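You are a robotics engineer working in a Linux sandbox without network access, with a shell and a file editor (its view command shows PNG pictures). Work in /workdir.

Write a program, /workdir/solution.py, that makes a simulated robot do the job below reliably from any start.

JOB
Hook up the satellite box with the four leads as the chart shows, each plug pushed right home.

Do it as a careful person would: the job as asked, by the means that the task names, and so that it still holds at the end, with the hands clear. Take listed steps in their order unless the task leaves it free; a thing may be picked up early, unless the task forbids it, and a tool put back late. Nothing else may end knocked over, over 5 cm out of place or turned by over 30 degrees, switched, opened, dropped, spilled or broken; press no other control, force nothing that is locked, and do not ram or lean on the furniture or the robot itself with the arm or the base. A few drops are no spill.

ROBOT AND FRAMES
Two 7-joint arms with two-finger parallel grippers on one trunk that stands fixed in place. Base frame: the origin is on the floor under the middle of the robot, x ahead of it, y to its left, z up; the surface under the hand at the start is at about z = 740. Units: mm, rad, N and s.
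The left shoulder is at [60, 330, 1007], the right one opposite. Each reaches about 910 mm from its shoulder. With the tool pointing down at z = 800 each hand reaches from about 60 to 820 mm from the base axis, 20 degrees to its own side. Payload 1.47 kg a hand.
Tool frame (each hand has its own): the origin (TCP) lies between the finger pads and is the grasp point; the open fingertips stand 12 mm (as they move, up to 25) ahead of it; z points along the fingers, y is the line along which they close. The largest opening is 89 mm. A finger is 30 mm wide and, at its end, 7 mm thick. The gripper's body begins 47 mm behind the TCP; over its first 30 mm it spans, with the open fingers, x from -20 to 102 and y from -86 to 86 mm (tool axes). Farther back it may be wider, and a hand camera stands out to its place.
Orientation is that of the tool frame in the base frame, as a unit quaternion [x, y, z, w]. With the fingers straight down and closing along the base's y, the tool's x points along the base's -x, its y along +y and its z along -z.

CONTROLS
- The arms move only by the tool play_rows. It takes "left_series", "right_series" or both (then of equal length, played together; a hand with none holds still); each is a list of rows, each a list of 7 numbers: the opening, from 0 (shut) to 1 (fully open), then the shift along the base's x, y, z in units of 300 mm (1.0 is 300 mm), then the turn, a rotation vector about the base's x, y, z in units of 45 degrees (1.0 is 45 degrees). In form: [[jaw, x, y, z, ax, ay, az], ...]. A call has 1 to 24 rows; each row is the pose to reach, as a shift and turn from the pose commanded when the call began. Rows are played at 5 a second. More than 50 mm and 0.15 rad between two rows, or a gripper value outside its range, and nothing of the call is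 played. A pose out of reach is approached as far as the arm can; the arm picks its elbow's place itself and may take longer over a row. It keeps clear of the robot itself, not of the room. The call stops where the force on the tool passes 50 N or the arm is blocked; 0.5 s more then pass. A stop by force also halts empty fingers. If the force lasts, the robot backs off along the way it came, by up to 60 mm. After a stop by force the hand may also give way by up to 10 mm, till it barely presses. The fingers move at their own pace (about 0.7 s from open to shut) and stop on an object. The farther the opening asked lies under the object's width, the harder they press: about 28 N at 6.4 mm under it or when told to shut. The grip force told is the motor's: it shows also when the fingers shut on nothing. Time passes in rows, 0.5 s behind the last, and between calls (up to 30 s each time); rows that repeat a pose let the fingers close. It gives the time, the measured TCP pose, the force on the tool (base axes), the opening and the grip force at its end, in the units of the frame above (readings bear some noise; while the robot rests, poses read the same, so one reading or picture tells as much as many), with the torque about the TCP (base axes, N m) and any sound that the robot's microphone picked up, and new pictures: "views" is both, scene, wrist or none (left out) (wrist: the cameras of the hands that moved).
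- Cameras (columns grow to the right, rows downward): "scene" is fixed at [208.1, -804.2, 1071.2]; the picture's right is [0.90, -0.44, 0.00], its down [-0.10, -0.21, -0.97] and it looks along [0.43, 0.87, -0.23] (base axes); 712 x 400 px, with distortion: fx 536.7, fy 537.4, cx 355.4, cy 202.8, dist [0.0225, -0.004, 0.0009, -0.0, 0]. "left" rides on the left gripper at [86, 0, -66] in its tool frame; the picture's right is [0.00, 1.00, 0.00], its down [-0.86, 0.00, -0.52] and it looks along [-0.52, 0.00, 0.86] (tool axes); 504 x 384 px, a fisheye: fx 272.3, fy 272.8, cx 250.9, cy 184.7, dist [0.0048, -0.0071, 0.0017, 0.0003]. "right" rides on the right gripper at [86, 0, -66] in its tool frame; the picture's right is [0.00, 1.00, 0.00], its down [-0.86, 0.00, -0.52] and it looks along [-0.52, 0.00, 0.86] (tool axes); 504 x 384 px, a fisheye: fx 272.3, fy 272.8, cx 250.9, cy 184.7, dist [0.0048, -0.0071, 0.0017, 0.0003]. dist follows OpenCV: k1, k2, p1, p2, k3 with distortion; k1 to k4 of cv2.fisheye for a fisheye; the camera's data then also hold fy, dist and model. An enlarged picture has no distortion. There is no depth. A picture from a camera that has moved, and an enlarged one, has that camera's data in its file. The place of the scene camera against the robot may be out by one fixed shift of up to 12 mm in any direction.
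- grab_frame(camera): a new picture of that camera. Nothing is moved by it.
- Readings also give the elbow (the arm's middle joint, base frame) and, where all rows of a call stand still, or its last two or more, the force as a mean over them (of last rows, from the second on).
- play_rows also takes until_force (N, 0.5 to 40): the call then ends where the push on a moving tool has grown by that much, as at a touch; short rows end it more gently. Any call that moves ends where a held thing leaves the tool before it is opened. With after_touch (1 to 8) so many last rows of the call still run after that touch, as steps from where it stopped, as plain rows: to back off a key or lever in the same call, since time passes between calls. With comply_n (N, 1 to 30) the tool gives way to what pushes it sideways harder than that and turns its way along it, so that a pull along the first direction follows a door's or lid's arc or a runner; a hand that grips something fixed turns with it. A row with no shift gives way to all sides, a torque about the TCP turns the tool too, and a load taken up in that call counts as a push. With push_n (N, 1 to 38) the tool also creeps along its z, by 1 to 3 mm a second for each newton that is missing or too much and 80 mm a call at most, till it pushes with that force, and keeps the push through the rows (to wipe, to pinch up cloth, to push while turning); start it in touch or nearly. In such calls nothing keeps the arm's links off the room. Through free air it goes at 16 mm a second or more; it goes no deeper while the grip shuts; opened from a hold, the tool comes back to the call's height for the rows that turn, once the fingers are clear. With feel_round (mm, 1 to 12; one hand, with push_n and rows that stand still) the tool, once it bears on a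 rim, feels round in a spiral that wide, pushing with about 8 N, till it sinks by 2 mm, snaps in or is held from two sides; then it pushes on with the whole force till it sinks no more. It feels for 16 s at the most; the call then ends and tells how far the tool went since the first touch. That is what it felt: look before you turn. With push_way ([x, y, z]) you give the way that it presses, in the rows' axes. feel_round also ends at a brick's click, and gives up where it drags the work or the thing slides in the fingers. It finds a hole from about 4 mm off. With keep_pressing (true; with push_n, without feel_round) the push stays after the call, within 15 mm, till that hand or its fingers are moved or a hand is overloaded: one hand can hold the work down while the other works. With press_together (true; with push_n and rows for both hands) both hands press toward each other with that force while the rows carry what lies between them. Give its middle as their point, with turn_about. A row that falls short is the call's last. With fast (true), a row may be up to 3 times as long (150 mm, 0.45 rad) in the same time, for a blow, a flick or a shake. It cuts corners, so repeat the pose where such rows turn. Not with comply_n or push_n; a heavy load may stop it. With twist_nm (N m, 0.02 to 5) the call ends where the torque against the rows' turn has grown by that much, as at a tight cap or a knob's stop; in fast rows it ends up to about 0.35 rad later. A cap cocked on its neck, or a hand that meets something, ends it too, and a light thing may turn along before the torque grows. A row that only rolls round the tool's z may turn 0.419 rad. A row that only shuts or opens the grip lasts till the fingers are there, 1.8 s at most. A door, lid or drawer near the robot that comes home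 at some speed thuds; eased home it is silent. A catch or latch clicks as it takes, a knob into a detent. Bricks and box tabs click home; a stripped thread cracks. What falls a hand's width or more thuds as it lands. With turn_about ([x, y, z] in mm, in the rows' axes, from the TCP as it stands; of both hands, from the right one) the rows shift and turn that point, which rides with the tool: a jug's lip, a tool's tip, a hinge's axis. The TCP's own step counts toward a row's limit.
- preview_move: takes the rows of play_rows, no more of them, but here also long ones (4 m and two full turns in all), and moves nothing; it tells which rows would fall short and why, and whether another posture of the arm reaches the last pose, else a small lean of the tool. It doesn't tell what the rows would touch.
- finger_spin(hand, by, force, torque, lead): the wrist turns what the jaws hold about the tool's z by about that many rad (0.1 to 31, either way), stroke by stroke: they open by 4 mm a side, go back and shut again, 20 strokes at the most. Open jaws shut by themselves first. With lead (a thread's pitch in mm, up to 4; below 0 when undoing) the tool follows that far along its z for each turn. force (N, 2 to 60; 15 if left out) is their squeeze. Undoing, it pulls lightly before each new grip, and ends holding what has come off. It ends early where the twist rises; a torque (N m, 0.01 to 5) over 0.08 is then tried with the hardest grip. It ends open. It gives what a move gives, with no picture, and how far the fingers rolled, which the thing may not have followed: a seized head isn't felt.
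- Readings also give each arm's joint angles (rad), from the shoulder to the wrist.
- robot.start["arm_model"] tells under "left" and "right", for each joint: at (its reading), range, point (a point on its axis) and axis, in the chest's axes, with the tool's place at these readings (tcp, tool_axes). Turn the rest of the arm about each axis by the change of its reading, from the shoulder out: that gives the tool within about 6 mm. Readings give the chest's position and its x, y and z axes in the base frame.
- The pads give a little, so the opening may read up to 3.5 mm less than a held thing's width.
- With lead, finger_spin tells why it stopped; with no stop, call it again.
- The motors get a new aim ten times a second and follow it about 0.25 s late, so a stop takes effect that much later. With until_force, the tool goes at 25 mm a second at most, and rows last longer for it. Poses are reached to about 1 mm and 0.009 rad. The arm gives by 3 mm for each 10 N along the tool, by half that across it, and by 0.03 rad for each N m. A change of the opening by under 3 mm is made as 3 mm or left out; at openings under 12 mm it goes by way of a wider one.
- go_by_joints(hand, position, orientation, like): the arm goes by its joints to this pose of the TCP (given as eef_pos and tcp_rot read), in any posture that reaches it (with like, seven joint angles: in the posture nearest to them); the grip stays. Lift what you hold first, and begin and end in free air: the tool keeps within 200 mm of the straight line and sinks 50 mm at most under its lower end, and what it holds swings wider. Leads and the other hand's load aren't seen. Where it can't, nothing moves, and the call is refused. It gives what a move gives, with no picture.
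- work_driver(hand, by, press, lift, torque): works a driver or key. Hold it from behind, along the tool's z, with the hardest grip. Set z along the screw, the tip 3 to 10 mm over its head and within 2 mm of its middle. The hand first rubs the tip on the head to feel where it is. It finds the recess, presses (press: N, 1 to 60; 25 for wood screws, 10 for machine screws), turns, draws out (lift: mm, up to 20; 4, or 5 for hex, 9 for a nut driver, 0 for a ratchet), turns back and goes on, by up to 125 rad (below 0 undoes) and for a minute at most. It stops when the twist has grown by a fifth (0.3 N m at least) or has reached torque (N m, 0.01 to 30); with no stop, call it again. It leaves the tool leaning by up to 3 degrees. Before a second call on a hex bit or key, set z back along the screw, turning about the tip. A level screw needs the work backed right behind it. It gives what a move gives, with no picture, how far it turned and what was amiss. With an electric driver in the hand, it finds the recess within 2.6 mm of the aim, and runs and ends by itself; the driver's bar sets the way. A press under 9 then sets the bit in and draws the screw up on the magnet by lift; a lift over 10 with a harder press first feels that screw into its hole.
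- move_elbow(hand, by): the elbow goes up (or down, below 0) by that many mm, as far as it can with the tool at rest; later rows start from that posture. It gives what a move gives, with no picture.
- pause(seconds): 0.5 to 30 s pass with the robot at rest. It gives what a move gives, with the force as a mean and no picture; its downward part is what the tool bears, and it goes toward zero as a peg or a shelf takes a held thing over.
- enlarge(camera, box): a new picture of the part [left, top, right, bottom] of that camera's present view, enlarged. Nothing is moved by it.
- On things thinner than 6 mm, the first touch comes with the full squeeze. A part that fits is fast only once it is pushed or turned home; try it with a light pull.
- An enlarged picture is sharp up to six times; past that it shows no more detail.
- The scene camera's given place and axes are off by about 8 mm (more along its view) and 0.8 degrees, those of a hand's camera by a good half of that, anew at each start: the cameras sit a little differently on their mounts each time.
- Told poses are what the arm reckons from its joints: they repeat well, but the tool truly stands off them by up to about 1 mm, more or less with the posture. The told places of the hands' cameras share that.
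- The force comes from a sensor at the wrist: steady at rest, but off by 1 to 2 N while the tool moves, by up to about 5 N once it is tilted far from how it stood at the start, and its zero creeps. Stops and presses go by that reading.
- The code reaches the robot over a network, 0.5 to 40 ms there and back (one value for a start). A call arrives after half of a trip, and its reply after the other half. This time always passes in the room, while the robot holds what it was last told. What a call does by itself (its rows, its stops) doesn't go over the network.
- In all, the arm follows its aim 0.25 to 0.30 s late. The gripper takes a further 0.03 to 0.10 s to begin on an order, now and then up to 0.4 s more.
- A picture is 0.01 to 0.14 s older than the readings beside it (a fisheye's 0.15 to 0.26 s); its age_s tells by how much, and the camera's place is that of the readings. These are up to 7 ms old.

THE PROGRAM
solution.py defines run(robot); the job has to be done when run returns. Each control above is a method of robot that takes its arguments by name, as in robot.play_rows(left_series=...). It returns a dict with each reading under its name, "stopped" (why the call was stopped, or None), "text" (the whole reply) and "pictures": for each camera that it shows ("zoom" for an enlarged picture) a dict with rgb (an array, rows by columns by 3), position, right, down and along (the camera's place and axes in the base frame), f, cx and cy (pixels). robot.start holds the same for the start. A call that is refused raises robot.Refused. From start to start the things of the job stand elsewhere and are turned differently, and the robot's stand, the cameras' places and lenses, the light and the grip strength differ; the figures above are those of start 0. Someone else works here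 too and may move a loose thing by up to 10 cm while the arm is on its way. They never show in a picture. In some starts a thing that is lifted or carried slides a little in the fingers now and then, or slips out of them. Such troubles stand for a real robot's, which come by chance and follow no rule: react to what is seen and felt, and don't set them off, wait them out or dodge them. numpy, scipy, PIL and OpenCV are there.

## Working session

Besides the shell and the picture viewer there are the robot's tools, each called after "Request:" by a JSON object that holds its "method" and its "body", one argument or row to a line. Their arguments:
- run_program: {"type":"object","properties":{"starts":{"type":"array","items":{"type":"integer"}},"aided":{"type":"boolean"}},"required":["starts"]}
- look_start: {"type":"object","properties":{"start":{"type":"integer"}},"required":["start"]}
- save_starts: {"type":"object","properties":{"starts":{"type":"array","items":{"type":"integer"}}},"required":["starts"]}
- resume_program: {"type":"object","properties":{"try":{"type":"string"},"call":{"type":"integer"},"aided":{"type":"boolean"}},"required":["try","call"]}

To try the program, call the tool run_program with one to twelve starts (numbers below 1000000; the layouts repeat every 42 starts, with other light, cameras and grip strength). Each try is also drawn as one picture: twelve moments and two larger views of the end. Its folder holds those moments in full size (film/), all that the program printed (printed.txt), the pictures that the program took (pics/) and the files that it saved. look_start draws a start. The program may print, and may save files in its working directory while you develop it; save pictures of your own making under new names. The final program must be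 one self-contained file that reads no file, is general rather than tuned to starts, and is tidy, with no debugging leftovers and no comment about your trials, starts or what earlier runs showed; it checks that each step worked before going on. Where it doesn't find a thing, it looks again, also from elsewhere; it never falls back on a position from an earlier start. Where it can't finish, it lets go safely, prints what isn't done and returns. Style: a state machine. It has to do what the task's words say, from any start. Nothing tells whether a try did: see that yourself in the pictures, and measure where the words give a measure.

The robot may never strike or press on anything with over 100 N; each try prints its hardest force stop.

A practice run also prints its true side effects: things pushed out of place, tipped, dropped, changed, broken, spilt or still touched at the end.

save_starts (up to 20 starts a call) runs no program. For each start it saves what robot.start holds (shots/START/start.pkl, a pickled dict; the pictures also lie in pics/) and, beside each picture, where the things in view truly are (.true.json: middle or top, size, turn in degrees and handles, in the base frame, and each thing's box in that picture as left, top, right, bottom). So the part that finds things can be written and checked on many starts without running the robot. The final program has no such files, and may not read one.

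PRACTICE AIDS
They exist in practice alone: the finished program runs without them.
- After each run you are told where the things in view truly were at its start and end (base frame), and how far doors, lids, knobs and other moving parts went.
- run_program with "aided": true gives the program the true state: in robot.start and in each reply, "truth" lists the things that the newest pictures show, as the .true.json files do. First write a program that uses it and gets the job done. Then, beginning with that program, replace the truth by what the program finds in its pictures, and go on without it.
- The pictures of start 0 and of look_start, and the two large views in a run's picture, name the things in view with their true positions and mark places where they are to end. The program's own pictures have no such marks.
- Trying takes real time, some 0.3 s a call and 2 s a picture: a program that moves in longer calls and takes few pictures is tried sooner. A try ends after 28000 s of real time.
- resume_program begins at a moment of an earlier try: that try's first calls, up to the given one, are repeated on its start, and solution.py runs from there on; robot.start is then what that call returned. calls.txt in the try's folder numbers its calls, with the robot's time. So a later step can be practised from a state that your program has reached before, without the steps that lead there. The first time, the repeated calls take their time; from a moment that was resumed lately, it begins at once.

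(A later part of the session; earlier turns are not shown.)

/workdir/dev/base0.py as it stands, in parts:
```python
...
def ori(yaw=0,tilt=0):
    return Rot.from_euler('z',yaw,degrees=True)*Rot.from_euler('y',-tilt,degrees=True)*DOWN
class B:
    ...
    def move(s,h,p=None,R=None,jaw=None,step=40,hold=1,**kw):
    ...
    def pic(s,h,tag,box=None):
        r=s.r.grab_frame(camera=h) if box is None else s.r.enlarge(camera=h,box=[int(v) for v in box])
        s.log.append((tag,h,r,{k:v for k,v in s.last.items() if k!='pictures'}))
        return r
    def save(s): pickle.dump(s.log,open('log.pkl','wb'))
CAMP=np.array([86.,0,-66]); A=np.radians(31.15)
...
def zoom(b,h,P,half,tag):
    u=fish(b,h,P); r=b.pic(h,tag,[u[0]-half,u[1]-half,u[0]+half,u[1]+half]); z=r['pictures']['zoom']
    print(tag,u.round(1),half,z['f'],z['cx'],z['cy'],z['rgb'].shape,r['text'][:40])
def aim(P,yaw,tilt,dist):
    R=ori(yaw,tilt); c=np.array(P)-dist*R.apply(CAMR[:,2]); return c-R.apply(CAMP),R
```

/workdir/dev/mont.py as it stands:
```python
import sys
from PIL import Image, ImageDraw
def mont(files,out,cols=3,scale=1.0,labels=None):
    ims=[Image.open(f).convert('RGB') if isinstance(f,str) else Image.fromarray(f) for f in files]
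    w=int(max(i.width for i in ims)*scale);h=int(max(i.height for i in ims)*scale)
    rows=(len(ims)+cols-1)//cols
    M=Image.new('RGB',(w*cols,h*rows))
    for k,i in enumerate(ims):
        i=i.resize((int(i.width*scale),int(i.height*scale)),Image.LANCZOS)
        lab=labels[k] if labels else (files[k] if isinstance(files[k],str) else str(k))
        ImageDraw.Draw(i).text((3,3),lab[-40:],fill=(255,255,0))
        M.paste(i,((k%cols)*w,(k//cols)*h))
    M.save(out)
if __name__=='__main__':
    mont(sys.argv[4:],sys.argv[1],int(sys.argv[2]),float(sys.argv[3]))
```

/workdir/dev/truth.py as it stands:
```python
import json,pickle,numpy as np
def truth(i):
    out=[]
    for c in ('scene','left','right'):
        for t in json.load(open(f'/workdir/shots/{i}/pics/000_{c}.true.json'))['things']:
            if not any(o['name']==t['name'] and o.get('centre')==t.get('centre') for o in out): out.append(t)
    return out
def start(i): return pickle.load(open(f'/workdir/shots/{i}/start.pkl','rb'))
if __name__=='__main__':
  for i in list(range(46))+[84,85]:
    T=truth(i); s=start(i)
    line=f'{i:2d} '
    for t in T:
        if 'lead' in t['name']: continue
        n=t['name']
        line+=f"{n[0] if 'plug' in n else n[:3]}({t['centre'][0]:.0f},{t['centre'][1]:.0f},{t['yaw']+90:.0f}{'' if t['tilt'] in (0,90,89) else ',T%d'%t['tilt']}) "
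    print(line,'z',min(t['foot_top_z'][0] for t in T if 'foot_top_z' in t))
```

```bash
cd /workdir; cat dev/base0.py | sed "s/^    print(tag,u.round.*//" > solution.py; cat >> solution.py <<'E'
def run(robot):
    b=B(robot); b.verbose=0
    T={}
    def note(r):
        for t in r['truth']:
            if 'yaw' in t: T[(t['name'],round(t['centre'][1]/50) if 'plug' in t['name'] else 0)]=t
    note(robot.start)
    plugs=[t for t in T.values() if 'plug' in t['name']]
    order=('left','right') if robot.start['left_eef_pos'][1]<200 else ('right','left')
    for h in order:
        s=1 if h=='left' else -1
        b.move(h,[400,240*s,916],ori(0,30),hold=2)
    for h in order: note(b.pic(h,'dev'))
    box=T[('satellite box',0)]; a=np.radians(box['yaw']+90); d=np.array([np.cos(a),np.sin(a),0]); l=np.array([-d[1],d[0],0])
    F=np.array(box['centre'])-75*d; F[2]=775
    for h,s in (('left',1),('right',-1)):
        R=ori(0,-8); b.move(h,np.array([F[0]-270,F[1]+s*215,1070])-R.apply(CAMP),R,hold=2)
    for h in order: b.pic(h,'leads')
    for h,s in (('left',1),('right',-1)):
        o='right' if h=='left' else 'left'
        b.move(o,[350,-s*420,1020],ori(0,0))
        for yaw,tilt,dist in ((0,35,300),(-25,25,200),(0,0,190),(25,25,200),(0,25,170)):
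            P=F+l*s*75
            b.move(h,*aim(P,yaw*s,tilt,dist),hold=3); zoom(b,h,P,125,'cal')
        for t in plugs:
            c=t['name'].split()[0]
            if (c in ('red','white'))!=(h=='left'):continue
            P=np.array(t['centre']); yaw=t['yaw']+90; yaw=s*max(s*yaw,-20)
            R=ori(0,-10); b.move(h,P+[-30,0,195]-R.apply(CAMP),R,jaw=88,hold=2); zoom(b,h,P,80,('top',c,tuple(P)))
            a=np.radians(yaw); d=np.array([np.cos(a),np.sin(a),0])
            b.move(h,P-d*11+[0,0,85],ori(yaw,20),jaw=30,hold=3); zoom(b,h,P,55,('obl',c,tuple(P)))
            b.move(h,P-d*11+[0,0,125],ori(yaw,20))
    for l in b.log:
        for p in l[2]['pictures'].values(): p['rgb']=cv2.imencode('.png',p['rgb'])[1]
    b.save()
E
df -h /workdir | tail -1
```

```text
/dev/vda        252G  1.6G   80G   2% /
```

Request:
{"method": "run_program", "body": {
  "starts": [0,4,9],
  "aided": true
}}

```text
start 0: the program ran to its end; ended at 82 s after 70 calls; force stops 0; side effects: none; picture: runs/009_start0/film.png
truly, at the start (base frame, mm): red lead middle [531.0, 350.0, 742.0]; red plug middle [685.0, 458.0, 746.0], turned -105.0 degrees; red plug middle [609.0, 178.0, 746.0], turned -105.0 degrees; white lead middle [455.0, 260.0, 744.0]; white plug middle [553.0, 321.0, 748.0], turned -101.0 degrees; white plug middle [521.0, 166.0, 747.0], turned -101.0 degrees; yellow lead middle [510.0, -28.0, 743.0]; yellow plug middle [601.0, 42.0, 746.0], turned -95.0 degrees; yellow plug middle [583.0, -116.0, 746.0], turned -96.0 degrees; green lead middle [379.0, -105.0, 717.0]; green plug middle [515.0, 56.0, 748.0], turned -94.0 degrees; green plug middle [480.0, -289.0, 748.0], turned -97.0 degrees; portable television middle [766.0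, -200.0, 835.0], turned -90.0 degrees; satellite box middle [746.0, 60.0, 772.0], turned -88.0 degrees
truly, at the end (base frame, mm): red lead middle [531.0, 350.0, 742.0]; red plug middle [685.0, 458.0, 746.0], turned -105.0 degrees; red plug middle [609.0, 178.0, 746.0], turned -105.0 degrees; white lead middle [455.0, 260.0, 744.0]; white plug middle [553.0, 321.0, 748.0], turned -101.0 degrees; white plug middle [521.0, 166.0, 747.0], turned -101.0 degrees; yellow lead middle [510.0, -28.0, 743.0]; yellow plug middle [601.0, 42.0, 746.0], turned -95.0 degrees; yellow plug middle [583.0, -116.0, 746.0], turned -96.0 degrees; green lead middle [379.0, -105.0, 717.0]; green plug middle [515.0, 56.0, 748.0], turned -94.0 degrees; green plug middle [480.0, -289.0, 748.0], turned -97.0 degrees; portable television middle [766.0, -200.0, 835.0], turned -90.0 degrees; speaker middle [826.0, -368.0, 780.0], turned -83.0 degrees

start 4: the program ran to its end; ended at 81 s after 70 calls; force stops 0; side effects: none; picture: runs/009_start4/film.png
truly, at the start (base frame, mm): red lead middle [397.0, 203.0, 736.0]; red plug middle [488.0, 368.0, 746.0], turned -79.0 degrees; red plug middle [542.0, 83.0, 746.0], turned -79.0 degrees; white lead middle [472.0, 292.0, 743.0]; white plug middle [585.0, 315.0, 747.0], turned -122.0 degrees; white plug middle [500.0, 180.0, 747.0], turned -122.0 degrees; yellow lead middle [518.0, -60.0, 743.0]; yellow plug middle [617.0, 0.0, 746.0], turned -103.0 degrees; yellow plug middle [582.0, -156.0, 746.0], turned -103.0 degrees; green lead middle [427.0, -221.0, 743.0]; green plug middle [540.0, -37.0, 746.0], turned -85.0 degrees; green plug middle [566.0, -386.0, 746.0], turned -86.0 degrees; portable television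 middle [766.0, -200.0, 835.0], turned -90.0 degrees
truly, at the end (base frame, mm): red lead middle [397.0, 203.0, 736.0]; red plug middle [488.0, 368.0, 746.0], turned -79.0 degrees; red plug middle [542.0, 83.0, 746.0], turned -79.0 degrees; white lead middle [472.0, 292.0, 743.0]; white plug middle [585.0, 315.0, 747.0], turned -122.0 degrees; white plug middle [500.0, 180.0, 747.0], turned -122.0 degrees; yellow lead middle [518.0, -60.0, 743.0]; yellow plug middle [617.0, 0.0, 746.0], turned -103.0 degrees; yellow plug middle [582.0, -156.0, 746.0], turned -103.0 degrees; green lead middle [427.0, -221.0, 743.0]; green plug middle [540.0, -37.0, 746.0], turned -85.0 degrees; green plug middle [566.0, -386.0, 746.0], turned -86.0 degrees; speaker middle [762.0, -375.0, 780.0], turned -82.0 degrees; portable television middle [766.0, -200.0, 835.0], turned -90.0 degrees

start 9: the program ran to its end; ended at 86 s after 70 calls; force stops 0; side effects: none; picture: runs/009_start9/film.png
truly, at the start (base frame, mm): red lead middle [289.0, 273.0, 743.0]; red plug middle [407.0, 425.0, 746.0], turned -89.0 degrees; red plug middle [413.0, 137.0, 746.0], turned -85.0 degrees; white lead middle [297.0, 191.0, 743.0]; white plug middle [394.0, 257.0, 747.0], turned -98.0 degrees; white plug middle [365.0, 102.0, 747.0], turned -96.0 degrees; yellow lead middle [382.0, -217.0, 743.0]; yellow plug middle [430.0, -112.0, 746.0], turned -69.0 degrees; yellow plug middle [489.0, -261.0, 746.0], turned -69.0 degrees; green lead middle [270.0, -67.0, 738.0]; green plug middle [456.0, 63.0, 746.0], turned -113.0 degrees; green plug middle [322.0, -260.0, 746.0], turned -113.0 degrees; portable television middle [634.0, -163.0, 835.0], turned -95.0 degrees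; satellite box middle [598.0, 107.0, 772.0], turned -90.0 degrees; speaker middle [652.0, -340.0, 780.0], turned -100.0 degrees; hook-up chart middle [811.0, 165.0, 909.0], turned -91.0 degrees
truly, at the end (base frame, mm): red lead middle [289.0, 273.0, 743.0]; red plug middle [407.0, 425.0, 746.0], turned -89.0 degrees; red plug middle [413.0, 137.0, 746.0], turned -85.0 degrees; white lead middle [297.0, 191.0, 743.0]; white plug middle [394.0, 257.0, 747.0], turned -98.0 degrees; white plug middle [365.0, 102.0, 747.0], turned -96.0 degrees; yellow lead middle [382.0, -217.0, 743.0]; yellow plug middle [430.0, -112.0, 746.0], turned -69.0 degrees; yellow plug middle [489.0, -261.0, 746.0], turned -69.0 degrees; green lead middle [270.0, -67.0, 738.0]; green plug middle [456.0, 63.0, 746.0], turned -113.0 degrees; green plug middle [322.0, -260.0, 746.0], turned -113.0 degrees; portable television middle [634.0, -163.0, 835.0], turned -95.0 degrees; speaker middle [652.0, -340.0, 780.0], turned -100.0 degrees
```

```bash
cd /workdir; du -sh runs/*
```

```text
22M	runs/004_start0
33M	runs/005_start0
21M	runs/006_start0
34M	runs/007_start0
4.6M	runs/008_start0
23M	runs/009_start0
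23M	runs/009_start4
23M	runs/009_start9
```

```bash
cd /workdir; python3 dev/mont.py v/a.png 8 0.45 $(ls runs/009_start9/pics/*.png | tail -n +4)
```

```text
(no output)
```

View /workdir/v/a.png

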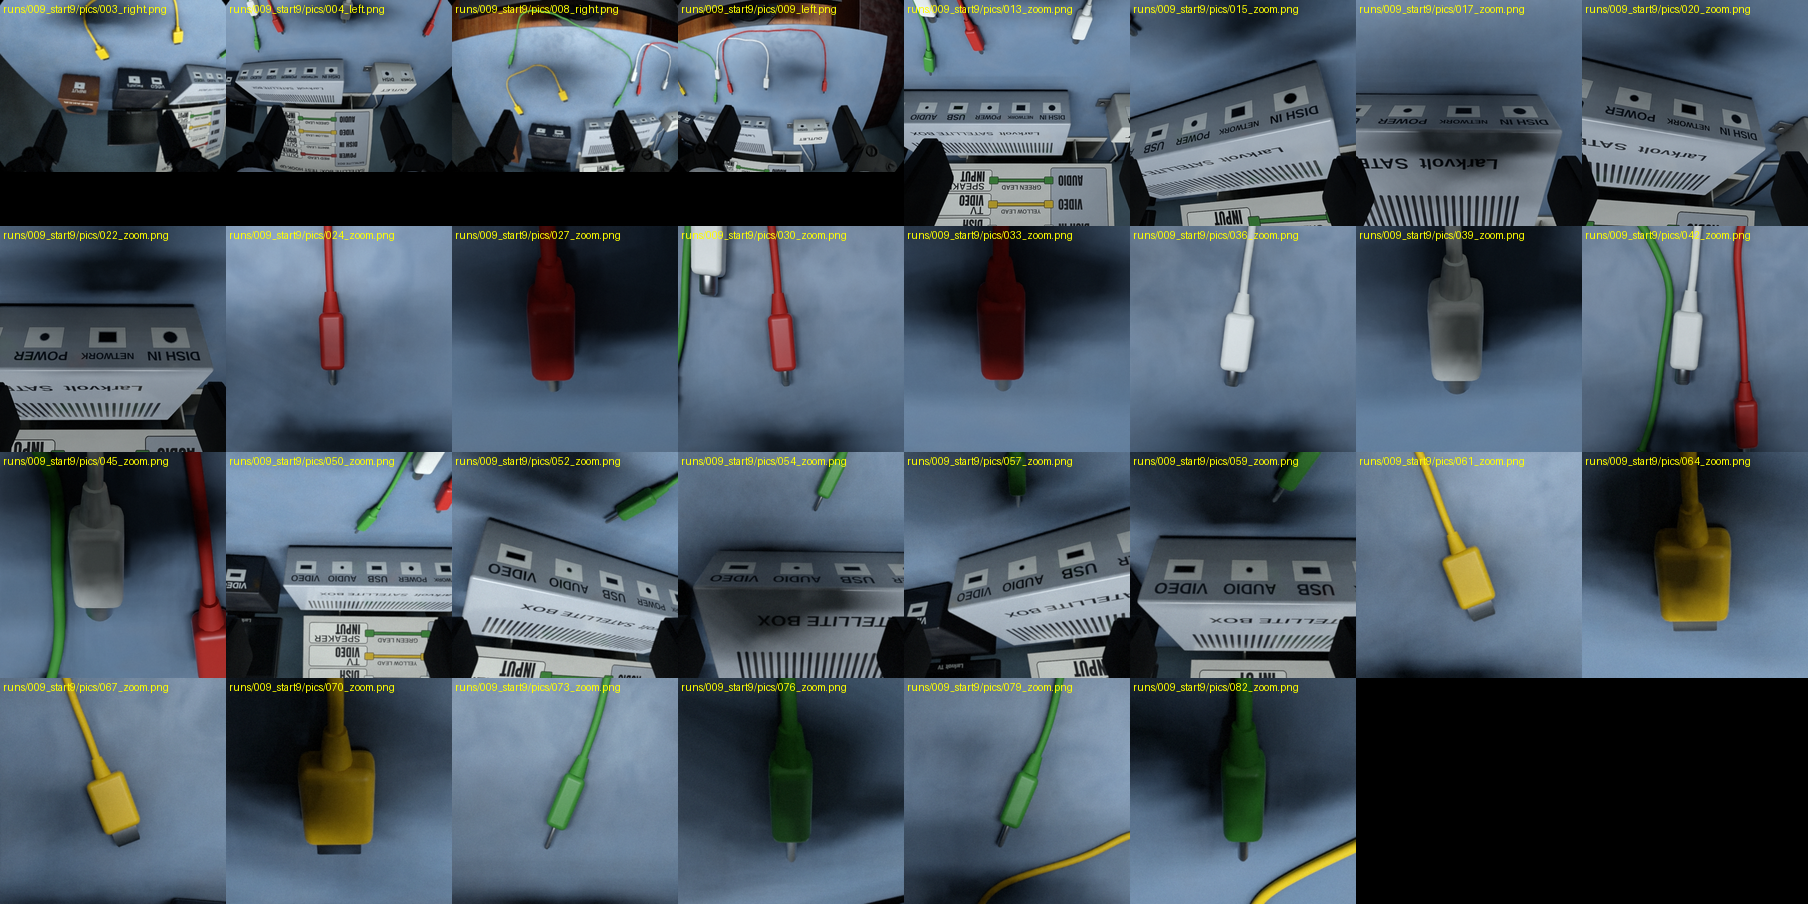

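Request:
{"method": "run_program", "body": {
  "starts": [1,2,10,14,17,23,27,28,29,35,36,38],
  "aided": true
}}

```text
start 1: the program ran to its end; ended at 83 s after 70 calls; force stops 0; side effects: none; picture: runs/010_start1/film.png
truly, at the start (base frame, mm): red lead middle [436.0, 250.0, 743.0]; red plug middle [591.0, 357.0, 746.0], turned -106.0 degrees; red plug middle [513.0, 77.0, 747.0], turned -106.0 degrees; white lead middle [455.0, 119.0, 743.0]; white plug middle [539.0, 198.0, 747.0], turned -91.0 degrees; white plug middle [536.0, 38.0, 747.0], turned -91.0 degrees; yellow lead middle [343.0, -225.0, 743.0]; yellow plug middle [443.0, -168.0, 746.0], turned -104.0 degrees; yellow plug middle [404.0, -323.0, 746.0], turned -104.0 degrees; green lead middle [279.0, -290.0, 724.0]; green plug middle [356.0, -90.0, 746.0], turned -76.0 degrees; green plug middle [442.0, -429.0, 746.0], turned -78.0 degrees; portable television middle [672.0, -309.0, 835.0], turned -93.0 degrees; speaker middle [635.0, -474.0, 780.0], turned -86.0 degrees; satellite box middle [686.0, -39.0, 772.0], turned -91.0 degrees
truly, at the end (base frame, mm): red lead middle [436.0, 250.0, 743.0]; red plug middle [591.0, 357.0, 746.0], turned -106.0 degrees; red plug middle [513.0, 77.0, 747.0], turned -106.0 degrees; white lead middle [455.0, 119.0, 743.0]; white plug middle [539.0, 198.0, 747.0], turned -91.0 degrees; white plug middle [536.0, 38.0, 747.0], turned -91.0 degrees; yellow lead middle [343.0, -225.0, 743.0]; yellow plug middle [443.0, -168.0, 746.0], turned -104.0 degrees; yellow plug middle [404.0, -323.0, 746.0], turned -104.0 degrees; green lead middle [279.0, -290.0, 724.0]; green plug middle [356.0, -90.0, 746.0], turned -76.0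 degrees; green plug middle [442.0, -429.0, 746.0], turned -78.0 degrees; speaker middle [635.0, -474.0, 780.0], turned -86.0 degrees; portable television middle [672.0, -309.0, 835.0], turned -93.0 degrees

start 2: the program ran to its end; ended at 82 s after 70 calls; force stops 0; side effects: none; picture: runs/010_start2/film.png
truly, at the start (base frame, mm): red lead middle [276.0, 364.0, 742.0]; red plug middle [412.0, 495.0, 746.0], turned -96.0 degrees; red plug middle [380.0, 206.0, 746.0], turned -96.0 degrees; white lead middle [323.0, 371.0, 743.0]; white plug middle [421.0, 431.0, 747.0], turned -102.0 degrees; white plug middle [387.0, 275.0, 747.0], turned -102.0 degrees; yellow lead middle [323.0, -76.0, 743.0]; yellow plug middle [389.0, 19.0, 746.0], turned -79.0 degrees; yellow plug middle [420.0, -138.0, 746.0], turned -79.0 degrees; green lead middle [314.0, -39.0, 742.0]; green plug middle [439.0, 137.0, 746.0], turned -90.0 degrees; green plug middle [442.0, -213.0, 746.0], turned -90.0 degrees; portable television middle [588.0, -109.0, 835.0], turned -95.0 degrees; satellite box middle [604.0, 152.0, 772.0], turned -92.0 degrees; speaker middle [573.0, -283.0, 780.0], turned -92.0 degrees; hook-up chart middle [825.0, 220.0, 909.0], turned -90.0 degrees
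truly, at the end (base frame, mm): red lead middle [276.0, 364.0, 742.0]; red plug middle [412.0, 495.0, 746.0], turned -96.0 degrees; red plug middle [380.0, 206.0, 746.0], turned -96.0 degrees; white lead middle [323.0, 371.0, 743.0]; white plug middle [421.0, 431.0, 747.0], turned -102.0 degrees; white plug middle [387.0, 275.0, 747.0], turned -102.0 degrees; yellow lead middle [323.0, -76.0, 743.0]; yellow plug middle [389.0, 19.0, 746.0], turned -79.0 degrees; yellow plug middle [420.0, -138.0, 746.0], turned -79.0 degrees; green lead middle [314.0, -39.0, 742.0]; green plug middle [439.0, 137.0, 746.0], turned -90.0 degrees; green plug middle [442.0, -213.0, 746.0], turned -90.0 degrees; speaker middle [573.0, -283.0, 780.0], turned -92.0 degrees; portable television middle [588.0, -109.0, 835.0], turned -95.0 degrees; satellite box middle [604.0, 152.0, 772.0], turned -92.0 degrees

start 10: the program ran to its end; ended at 82 s after 70 calls; force stops 0; side effects: none; picture: runs/010_start10/film.png
truly, at the start (base frame, mm): red lead middle [431.0, 262.0, 742.0]; red plug middle [563.0, 397.0, 746.0], turned -95.0 degrees; red plug middle [539.0, 108.0, 746.0], turned -95.0 degrees; white lead middle [481.0, 225.0, 743.0]; white plug middle [567.0, 301.0, 747.0], turned -93.0 degrees; white plug middle [560.0, 141.0, 747.0], turned -93.0 degrees; yellow lead middle [429.0, -173.0, 745.0]; yellow plug middle [540.0, -127.0, 746.0], turned -106.0 degrees; yellow plug middle [480.0, -264.0, 747.0], turned -102.0 degrees; green lead middle [457.0, -151.0, 742.0]; green plug middle [573.0, 31.0, 746.0], turned -84.0 degrees; green plug middle [595.0, -318.0, 746.0], turned -87.0 degrees; portable television middle [716.0, -200.0, 835.0],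 turned -90.0 degrees; satellite box middle [720.0, 59.0, 772.0], turned -98.0 degrees; speaker middle [740.0, -383.0, 780.0], turned -117.0 degrees
truly, at the end (base frame, mm): red lead middle [431.0, 262.0, 742.0]; red plug middle [563.0, 397.0, 746.0], turned -95.0 degrees; red plug middle [539.0, 108.0, 746.0], turned -95.0 degrees; white lead middle [481.0, 225.0, 743.0]; white plug middle [567.0, 301.0, 747.0], turned -93.0 degrees; white plug middle [560.0, 141.0, 747.0], turned -93.0 degrees; yellow lead middle [429.0, -173.0, 745.0]; yellow plug middle [540.0, -127.0, 746.0], turned -106.0 degrees; yellow plug middle [480.0, -264.0, 747.0], turned -102.0 degrees; green lead middle [457.0, -151.0, 742.0]; green plug middle [573.0, 31.0, 746.0], turned -84.0 degrees; green plug middle [595.0, -318.0, 746.0], turned -87.0 degrees; speaker middle [740.0, -383.0, 780.0], turned -117.0 degrees; portable television middle [716.0, -200.0, 835.0], turned -90.0 degrees; satellite box middle [720.0, 59.0, 772.0], turned -98.0 degrees

start 14: the program ran to its end; ended at 86 s after 70 calls; force stops 0; side effects: none; picture: runs/010_start14/film.png
truly, at the start (base frame, mm): red lead middle [395.0, 191.0, 737.0]; red plug middle [568.0, 266.0, 747.0], turned -115.0 degrees; red plug middle [439.0, 9.0, 747.0], turned -117.0 degrees; white lead middle [535.0, 274.0, 743.0]; white plug middle [617.0, 355.0, 747.0], turned -90.0 degrees; white plug middle [618.0, 195.0, 747.0], turned -89.0 degrees; yellow lead middle [455.0, -88.0, 747.0]; yellow plug middle [506.0, 18.0, 746.0], turned -71.0 degrees; yellow plug middle [557.0, -133.0, 746.0], turned -71.0 degrees; green lead middle [423.0, -196.0, 742.0]; green plug middle [552.0, -22.0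, 746.0], turned -91.0 degrees; green plug middle [548.0, -372.0, 746.0], turned -91.0 degrees; portable television middle [752.0, -208.0, 835.0], turned -95.0 degrees; speaker middle [741.0, -375.0, 780.0], turned -93.0 degrees
truly, at the end (base frame, mm): red lead middle [395.0, 191.0, 737.0]; red plug middle [568.0, 266.0, 747.0], turned -115.0 degrees; red plug middle [439.0, 9.0, 747.0], turned -117.0 degrees; white lead middle [535.0, 274.0, 743.0]; white plug middle [617.0, 355.0, 747.0], turned -90.0 degrees; white plug middle [618.0, 195.0, 747.0], turned -89.0 degrees; yellow lead middle [455.0, -88.0, 747.0]; yellow plug middle [506.0, 18.0, 746.0], turned -71.0 degrees; yellow plug middle [557.0, -133.0, 746.0], turned -71.0 degrees; green lead middle [423.0, -196.0, 742.0]; green plug middle [552.0, -22.0, 746.0], turned -91.0 degrees; green plug middle [548.0, -372.0, 746.0], turned -91.0 degrees; speaker middle [741.0, -375.0, 780.0], turned -93.0 degrees; portable television middle [752.0, -208.0, 835.0], turned -95.0 degrees

start 17: the program ran to its end; ended at 81 s after 70 calls; force stops 0; side effects: none; picture: runs/010_start17/film.png
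truly, at the start (base frame, mm): red lead middle [473.0, 181.0, 742.0]; red plug middle [597.0, 322.0, 746.0], turned -91.0 degrees; red plug middle [590.0, 33.0, 746.0], turned -91.0 degrees; white lead middle [538.0, 183.0, 743.0]; white plug middle [636.0, 242.0, 747.0], turned -103.0 degrees; white plug middle [600.0, 86.0, 747.0], turned -103.0 degrees; yellow lead middle [489.0, -179.0, 743.0]; yellow plug middle [575.0, -102.0, 746.0], turned -92.0 degrees; yellow plug middle [569.0, -262.0, 746.0], turned -92.0 degrees; green lead middle [367.0, -185.0, 712.0]; green plug middle [482.0, -12.0, 748.0], turned -88.0 degrees; green plug middle [484.0, -356.0, 748.0], turned -91.0 degrees
truly, at the end (base frame, mm): red lead middle [473.0, 181.0, 742.0]; red plug middle [597.0, 322.0, 746.0], turned -91.0 degrees; red plug middle [590.0, 33.0, 746.0], turned -91.0 degrees; white lead middle [538.0, 183.0, 743.0]; white plug middle [636.0, 242.0, 747.0], turned -103.0 degrees; white plug middle [600.0, 86.0, 747.0], turned -103.0 degrees; yellow lead middle [489.0, -179.0, 743.0]; yellow plug middle [575.0, -102.0, 746.0], turned -92.0 degrees; yellow plug middle [569.0, -262.0, 746.0], turned -92.0 degrees; green lead middle [367.0, -185.0, 712.0]; green plug middle [482.0, -12.0, 748.0], turned -88.0 degrees; green plug middle [484.0, -356.0, 748.0], turned -91.0 degrees; portable television middle [740.0, -252.0, 835.0], turned -96.0 degrees; speaker middle [777.0, -437.0, 780.0], turned -105.0 degrees

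start 23: the program ran to its end; ended at 81 s after 70 calls; force stops 0; side effects: none; picture: runs/010_start23/film.png
truly, at the start (base frame, mm): red lead middle [316.0, 131.0, 743.0]; red plug middle [391.0, 304.0, 746.0], turned -74.0 degrees; red plug middle [472.0, 25.0, 746.0], turned -74.0 degrees; white lead middle [292.0, 28.0, 743.0]; white plug middle [360.0, 121.0, 747.0], turned -80.0 degrees; white plug middle [387.0, -36.0, 747.0], turned -80.0 degrees; yellow lead middle [336.0, -245.0, 743.0]; yellow plug middle [435.0, -188.0, 746.0], turned -104.0 degrees; yellow plug middle [397.0, -343.0, 746.0], turned -104.0 degrees; green lead middle [282.0, -277.0, 742.0]; green plug middle [375.0, -82.0, 746.0], turned -80.0 degrees; green plug middle [438.0, -426.0, 746.0], turned -80.0 degrees; portable television middle [646.0, -308.0, 835.0], turned -91.0 degrees; satellite box middle [632.0, -43.0, 772.0], turned -85.0 degrees; speaker middle [645.0, -495.0, 780.0], turned -101.0 degrees
truly, at the end (base frame, mm): red lead middle [316.0, 131.0, 743.0]; red plug middle [391.0, 304.0, 746.0], turned -74.0 degrees; red plug middle [472.0, 25.0, 746.0], turned -74.0 degrees; white lead middle [292.0, 28.0, 743.0]; white plug middle [360.0, 121.0, 747.0], turned -80.0 degrees; white plug middle [387.0, -36.0, 747.0], turned -80.0 degrees; yellow lead middle [336.0, -245.0, 743.0]; yellow plug middle [435.0, -188.0, 746.0], turned -104.0 degrees; yellow plug middle [397.0, -343.0, 746.0], turned -104.0 degrees; green lead middle [282.0, -277.0, 742.0]; green plug middle [375.0, -82.0, 746.0], turned -80.0 degrees; green plug middle [438.0, -426.0, 746.0], turned -80.0 degrees; speaker middle [645.0, -495.0, 780.0], turned -101.0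 degrees; portable television middle [646.0, -308.0, 835.0], turned -91.0 degrees; satellite box middle [632.0, -43.0, 772.0], turned -85.0 degrees

start 27: the program ran to its end; ended at 82 s after 70 calls; force stops 0; side effects: none; picture: runs/010_start27/film.png
truly, at the start (base frame, mm): red lead middle [373.0, 285.0, 726.0]; red plug middle [526.0, 389.0, 746.0], turned -106.0 degrees; red plug middle [444.0, 110.0, 747.0], turned -106.0 degrees; white lead middle [500.0, 259.0, 743.0]; white plug middle [596.0, 323.0, 747.0], turned -100.0 degrees; white plug middle [568.0, 165.0, 747.0], turned -100.0 degrees; yellow lead middle [436.0, -63.0, 744.0]; yellow plug middle [521.0, 28.0, 747.0], turned -79.0 degrees; yellow plug middle [516.0, -136.0, 747.0], turned -83.0 degrees; green lead middle [495.0, -55.0, 742.0]; green plug middle [615.0, 125.0, 746.0], turned -88.0 degrees; green plug middle [627.0, -225.0, 746.0], turned -88.0 degrees
truly, at the end (base frame, mm): red lead middle [373.0, 285.0, 726.0]; red plug middle [526.0, 389.0, 746.0], turned -106.0 degrees; red plug middle [444.0, 110.0, 747.0], turned -106.0 degrees; white lead middle [500.0, 259.0, 743.0]; white plug middle [596.0, 323.0, 747.0], turned -100.0 degrees; white plug middle [568.0, 165.0, 747.0], turned -100.0 degrees; yellow lead middle [436.0, -63.0, 744.0]; yellow plug middle [521.0, 28.0, 747.0], turned -79.0 degrees; yellow plug middle [516.0, -136.0, 747.0], turned -83.0 degrees; green lead middle [495.0, -55.0, 742.0]; green plug middle [615.0, 125.0, 746.0], turned -88.0 degrees; green plug middle [627.0, -225.0, 746.0], turned -88.0 degrees; portable television middle [753.0, -94.0, 835.0], turned -91.0 degrees; speaker middle [854.0, -277.0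, 780.0], turned -116.0 degrees; satellite box middle [758.0, 178.0, 772.0], turned -80.0 degrees

start 28: the program ran to its end; ended at 83 s after 70 calls; force stops 0; side effects: none; picture: runs/010_start28/film.png
truly, at the start (base frame, mm): red lead middle [344.0, 383.0, 742.0]; red plug middle [426.0, 552.0, 746.0], turned -76.0 degrees; red plug middle [495.0, 270.0, 746.0], turned -76.0 degrees; white lead middle [272.0, 208.0, 744.0]; white plug middle [352.0, 292.0, 747.0], turned -89.0 degrees; white plug middle [357.0, 130.0, 748.0], turned -87.0 degrees; yellow lead middle [289.0, -23.0, 745.0]; yellow plug middle [403.0, 15.0, 746.0], turned -111.0 degrees; yellow plug middle [328.0, -126.0, 746.0], turned -113.0 degrees; green lead middle [293.0, -16.0, 742.0]; green plug middle [442.0, 141.0, 746.0], turned -97.0 degrees; green plug middle [396.0, -207.0, 746.0], turned -98.0 degrees; portable television middle [603.0, -102.0, 835.0], turned -95.0 degrees; satellite box middle [626.0, 157.0, 772.0], turned -89.0 degrees; speaker middle [675.0, -279.0, 780.0], turned -99.0 degrees; hook-up chart middle [810.0, 183.0, 909.0], turned -90.0 degrees
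truly, at the end (base frame, mm): red lead middle [344.0, 383.0, 742.0]; red plug middle [426.0, 552.0, 746.0], turned -76.0 degrees; red plug middle [495.0, 270.0, 746.0], turned -76.0 degrees; white lead middle [272.0, 208.0, 744.0]; white plug middle [352.0, 292.0, 747.0], turned -89.0 degrees; white plug middle [357.0, 130.0, 748.0], turned -87.0 degrees; yellow lead middle [289.0, -23.0, 745.0]; yellow plug middle [403.0, 15.0, 746.0], turned -111.0 degrees; yellow plug middle [328.0, -126.0, 746.0], turned -113.0 degrees; green lead middle [293.0, -16.0, 742.0]; green plug middle [442.0, 141.0, 746.0], turned -97.0 degrees; green plug middle [396.0, -207.0, 746.0], turned -98.0 degrees; portable television middle [603.0, -102.0, 835.0], turned -95.0 degrees; speaker middle [675.0, -279.0, 780.0], turned -99.0 degrees; satellite box middle [626.0, 157.0, 772.0], turned -89.0 degrees

start 29: the program ran to its end; ended at 86 s after 70 calls; force stops 0; side effects: none; picture: runs/010_start29/film.png
truly, at the start (base frame, mm): red lead middle [299.0, 168.0, 743.0]; red plug middle [422.0, 313.0, 746.0], turned -91.0 degrees; red plug middle [413.0, 27.0, 747.0], turned -81.0 degrees; white lead middle [380.0, 209.0, 743.0]; white plug middle [486.0, 253.0, 747.0], turned -112.0 degrees; white plug middle [427.0, 104.0, 747.0], turned -112.0 degrees; yellow lead middle [381.0, -224.0, 743.0]; yellow plug middle [474.0, -156.0, 746.0], turned -98.0 degrees; yellow plug middle [452.0, -315.0, 746.0], turned -98.0 degrees; green lead middle [261.0, -140.0, 740.0]; green plug middle [446.0, -21.0, 746.0], turned -111.0 degrees; green plug middle [314.0, -346.0, 746.0], turned -112.0 degrees; portable television middle [614.0, -249.0, 835.0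], turned -90.0 degrees; satellite box middle [633.0, 11.0, 772.0], turned -87.0 degrees; hook-up chart middle [821.0, 38.0, 909.0], turned -90.0 degrees; speaker middle [640.0, -450.0, 780.0], turned -104.0 degrees
truly, at the end (base frame, mm): red lead middle [299.0, 168.0, 743.0]; red plug middle [422.0, 313.0, 746.0], turned -91.0 degrees; red plug middle [413.0, 27.0, 747.0], turned -81.0 degrees; white lead middle [380.0, 209.0, 743.0]; white plug middle [486.0, 253.0, 747.0], turned -112.0 degrees; white plug middle [427.0, 104.0, 747.0], turned -112.0 degrees; yellow lead middle [381.0, -224.0, 743.0]; yellow plug middle [474.0, -156.0, 746.0], turned -98.0 degrees; yellow plug middle [452.0, -315.0, 746.0], turned -98.0 degrees; green lead middle [261.0, -140.0, 740.0]; green plug middle [446.0, -21.0, 746.0], turned -111.0 degrees; green plug middle [314.0, -346.0, 746.0], turned -112.0 degrees; portable television middle [614.0, -249.0, 835.0], turned -90.0 degrees; speaker middle [640.0, -450.0, 780.0], turned -104.0 degrees

start 35: the program ran to its end; ended at 85 s after 70 calls; force stops 0; side effects: none; picture: runs/010_start35/film.png
truly, at the start (base frame, mm): red lead middle [316.0, 278.0, 743.0]; red plug middle [451.0, 431.0, 746.0], turned -82.0 degrees; red plug middle [427.0, 144.0, 746.0], turned -90.0 degrees; white lead middle [295.0, 180.0, 743.0]; white plug middle [404.0, 219.0, 747.0], turned -112.0 degrees; white plug middle [339.0, 74.0, 747.0], turned -115.0 degrees; yellow lead middle [354.0, -181.0, 743.0]; yellow plug middle [455.0, -126.0, 746.0], turned -106.0 degrees; yellow plug middle [412.0, -280.0, 746.0], turned -106.0 degrees; green lead middle [286.0, -238.0, 742.0]; green plug middle [382.0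, -44.0, 746.0], turned -80.0 degrees; green plug middle [440.0, -390.0, 746.0], turned -80.0 degrees; satellite box middle [608.0, 76.0, 772.0], turned -84.0 degrees; portable television middle [640.0, -193.0, 835.0], turned -91.0 degrees
truly, at the end (base frame, mm): red lead middle [316.0, 278.0, 743.0]; red plug middle [451.0, 431.0, 746.0], turned -82.0 degrees; red plug middle [427.0, 144.0, 746.0], turned -90.0 degrees; white lead middle [295.0, 180.0, 743.0]; white plug middle [404.0, 219.0, 747.0], turned -112.0 degrees; white plug middle [339.0, 74.0, 747.0], turned -115.0 degrees; yellow lead middle [354.0, -181.0, 743.0]; yellow plug middle [455.0, -126.0, 746.0], turned -106.0 degrees; yellow plug middle [412.0, -280.0, 746.0], turned -106.0 degrees; green lead middle [286.0, -238.0, 742.0]; green plug middle [382.0, -44.0, 746.0], turned -80.0 degrees; green plug middle [440.0, -390.0, 746.0], turned -80.0 degrees; speaker middle [578.0, -379.0, 780.0], turned -113.0 degrees; portable television middle [640.0, -193.0, 835.0], turned -91.0 degrees

start 36: the program ran to its end; ended at 81 s after 70 calls; force stops 0; side effects: none; picture: runs/010_start36/film.png
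truly, at the start (base frame, mm): red lead middle [387.0, 313.0, 742.0]; red plug middle [489.0, 471.0, 746.0], turned -83.0 degrees; red plug middle [524.0, 183.0, 746.0], turned -83.0 degrees; white lead middle [409.0, 329.0, 743.0]; white plug middle [513.0, 379.0, 747.0], turned -108.0 degrees; white plug middle [463.0, 227.0, 747.0], turned -108.0 degrees; yellow lead middle [459.0, -18.0, 743.0]; yellow plug middle [532.0, 70.0, 746.0], turned -84.0 degrees; yellow plug middle [550.0, -89.0, 746.0], turned -84.0 degrees; green lead middle [325.0, -69.0, 713.0]; green plug middle [437.0, 106.0, 748.0], turned -86.0 degrees; green plug middle [448.0, -237.0, 748.0], turned -90.0 degrees; portable television middle [725.0, -147.0, 835.0], turned -95.0 degrees; speaker middle [673.0, -318.0, 780.0], turned -91.0 degrees; satellite box middle [700.0, 128.0, 772.0], turned -77.0 degrees
truly, at the end (base frame, mm): red lead middle [387.0, 313.0, 742.0]; red plug middle [489.0, 471.0, 746.0], turned -83.0 degrees; red plug middle [524.0, 183.0, 746.0], turned -83.0 degrees; white lead middle [409.0, 329.0, 743.0]; white plug middle [513.0, 379.0, 747.0], turned -108.0 degrees; white plug middle [463.0, 227.0, 747.0], turned -108.0 degrees; yellow lead middle [459.0, -18.0, 743.0]; yellow plug middle [532.0, 70.0, 746.0], turned -84.0 degrees; yellow plug middle [550.0, -89.0, 746.0], turned -84.0 degrees; green lead middle [325.0, -69.0, 713.0]; green plug middle [437.0, 106.0, 748.0], turned -86.0 degrees; green plug middle [448.0, -237.0, 748.0], turned -90.0 degrees; speaker middle [673.0, -318.0, 780.0], turned -91.0 degrees; portable television middle [725.0, -147.0, 835.0], turned -95.0 degrees

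start 38: the program ran to its end; ended at 82 s after 70 calls; force stops 0; side effects: none; picture: runs/010_start38/film.png
truly, at the start (base frame, mm): red lead middle [525.0, 234.0, 742.0]; red plug middle [637.0, 386.0, 746.0], turned -87.0 degrees; red plug middle [654.0, 96.0, 746.0], turned -87.0 degrees; white lead middle [536.0, 225.0, 743.0]; white plug middle [585.0, 329.0, 747.0], turned -69.0 degrees; white plug middle [642.0, 179.0, 747.0], turned -69.0 degrees; yellow lead middle [525.0, -111.0, 743.0]; yellow plug middle [630.0, -64.0, 746.0], turned -110.0 degrees; yellow plug middle [576.0, -214.0, 746.0], turned -110.0 degrees; green lead middle [493.0, -147.0, 742.0]; green plug middle [624.0, 25.0, 746.0], turned -91.0 degrees; green plug middle [615.0, -325.0, 746.0], turned -91.0 degrees
truly, at the end (base frame, mm): red lead middle [525.0, 234.0, 742.0]; red plug middle [637.0, 386.0, 746.0], turned -87.0 degrees; red plug middle [654.0, 96.0, 746.0], turned -87.0 degrees; white lead middle [536.0, 225.0, 743.0]; white plug middle [585.0, 329.0, 747.0], turned -69.0 degrees; white plug middle [642.0, 179.0, 747.0], turned -69.0 degrees; yellow lead middle [525.0, -111.0, 743.0]; yellow plug middle [630.0, -64.0, 746.0], turned -110.0 degrees; yellow plug middle [576.0, -214.0, 746.0], turned -110.0 degrees; green lead middle [493.0, -147.0, 742.0]; green plug middle [624.0, 25.0, 746.0], turned -91.0 degrees; green plug middle [615.0, -325.0, 746.0], turned -91.0 degrees; speaker middle [781.0, -361.0, 780.0], turned -90.0 degrees; portable television middle [816.0, -200.0, 835.0], turned -90.0 degrees; satellite box middle [779.0, 54.0, 772.0], turned -92.0 degrees
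```

```bash
cd /workdir; cat > dev/ortho0.py <<'E'
import sys; sys.path.insert(0,'dev')
from truth import *
from mont import mont
import cv2
def proj(z,P):
    v=(P-z['position'])@np.array([z['right'],z['down'],z['along']]).T
    r=np.hypot(v[...,0],v[...,1]);t=np.arctan2(r,v[...,2]);k=z['dist'];t=t*(1+k[0]*t**2+k[1]*t**4+k[2]*t**6+k[3]*t**8)
    return (v[...,:2]*(t/r)[...,None]*[z['f'],z['fy']]+[z['cx'],z['cy']]).astype(np.float32)
ims=[]
for i in range(42):
    s=start(i);c=np.mean([t['centre'] for t in truth(i) if 'plug' in t['name']],0)
    Y,X=np.meshgrid(c[1]+np.arange(480,-480,-2.),c[0]+np.arange(170,-230,-2.))
    P=np.stack([X,Y,X*0+745],-1);o=[]
    for h in ('left','right'):
        m=proj(s['pictures'][h],P);o.append(cv2.remap(s['pictures'][h]['rgb'],m[...,0],m[...,1],cv2.INTER_LINEAR))
    ims.append(np.where((Y>c[1])[...,None],o[0],o[1]))
mont(ims,'v/a.png',4,1)
E
python3 dev/ortho0.py
```

```text
(no output)
```

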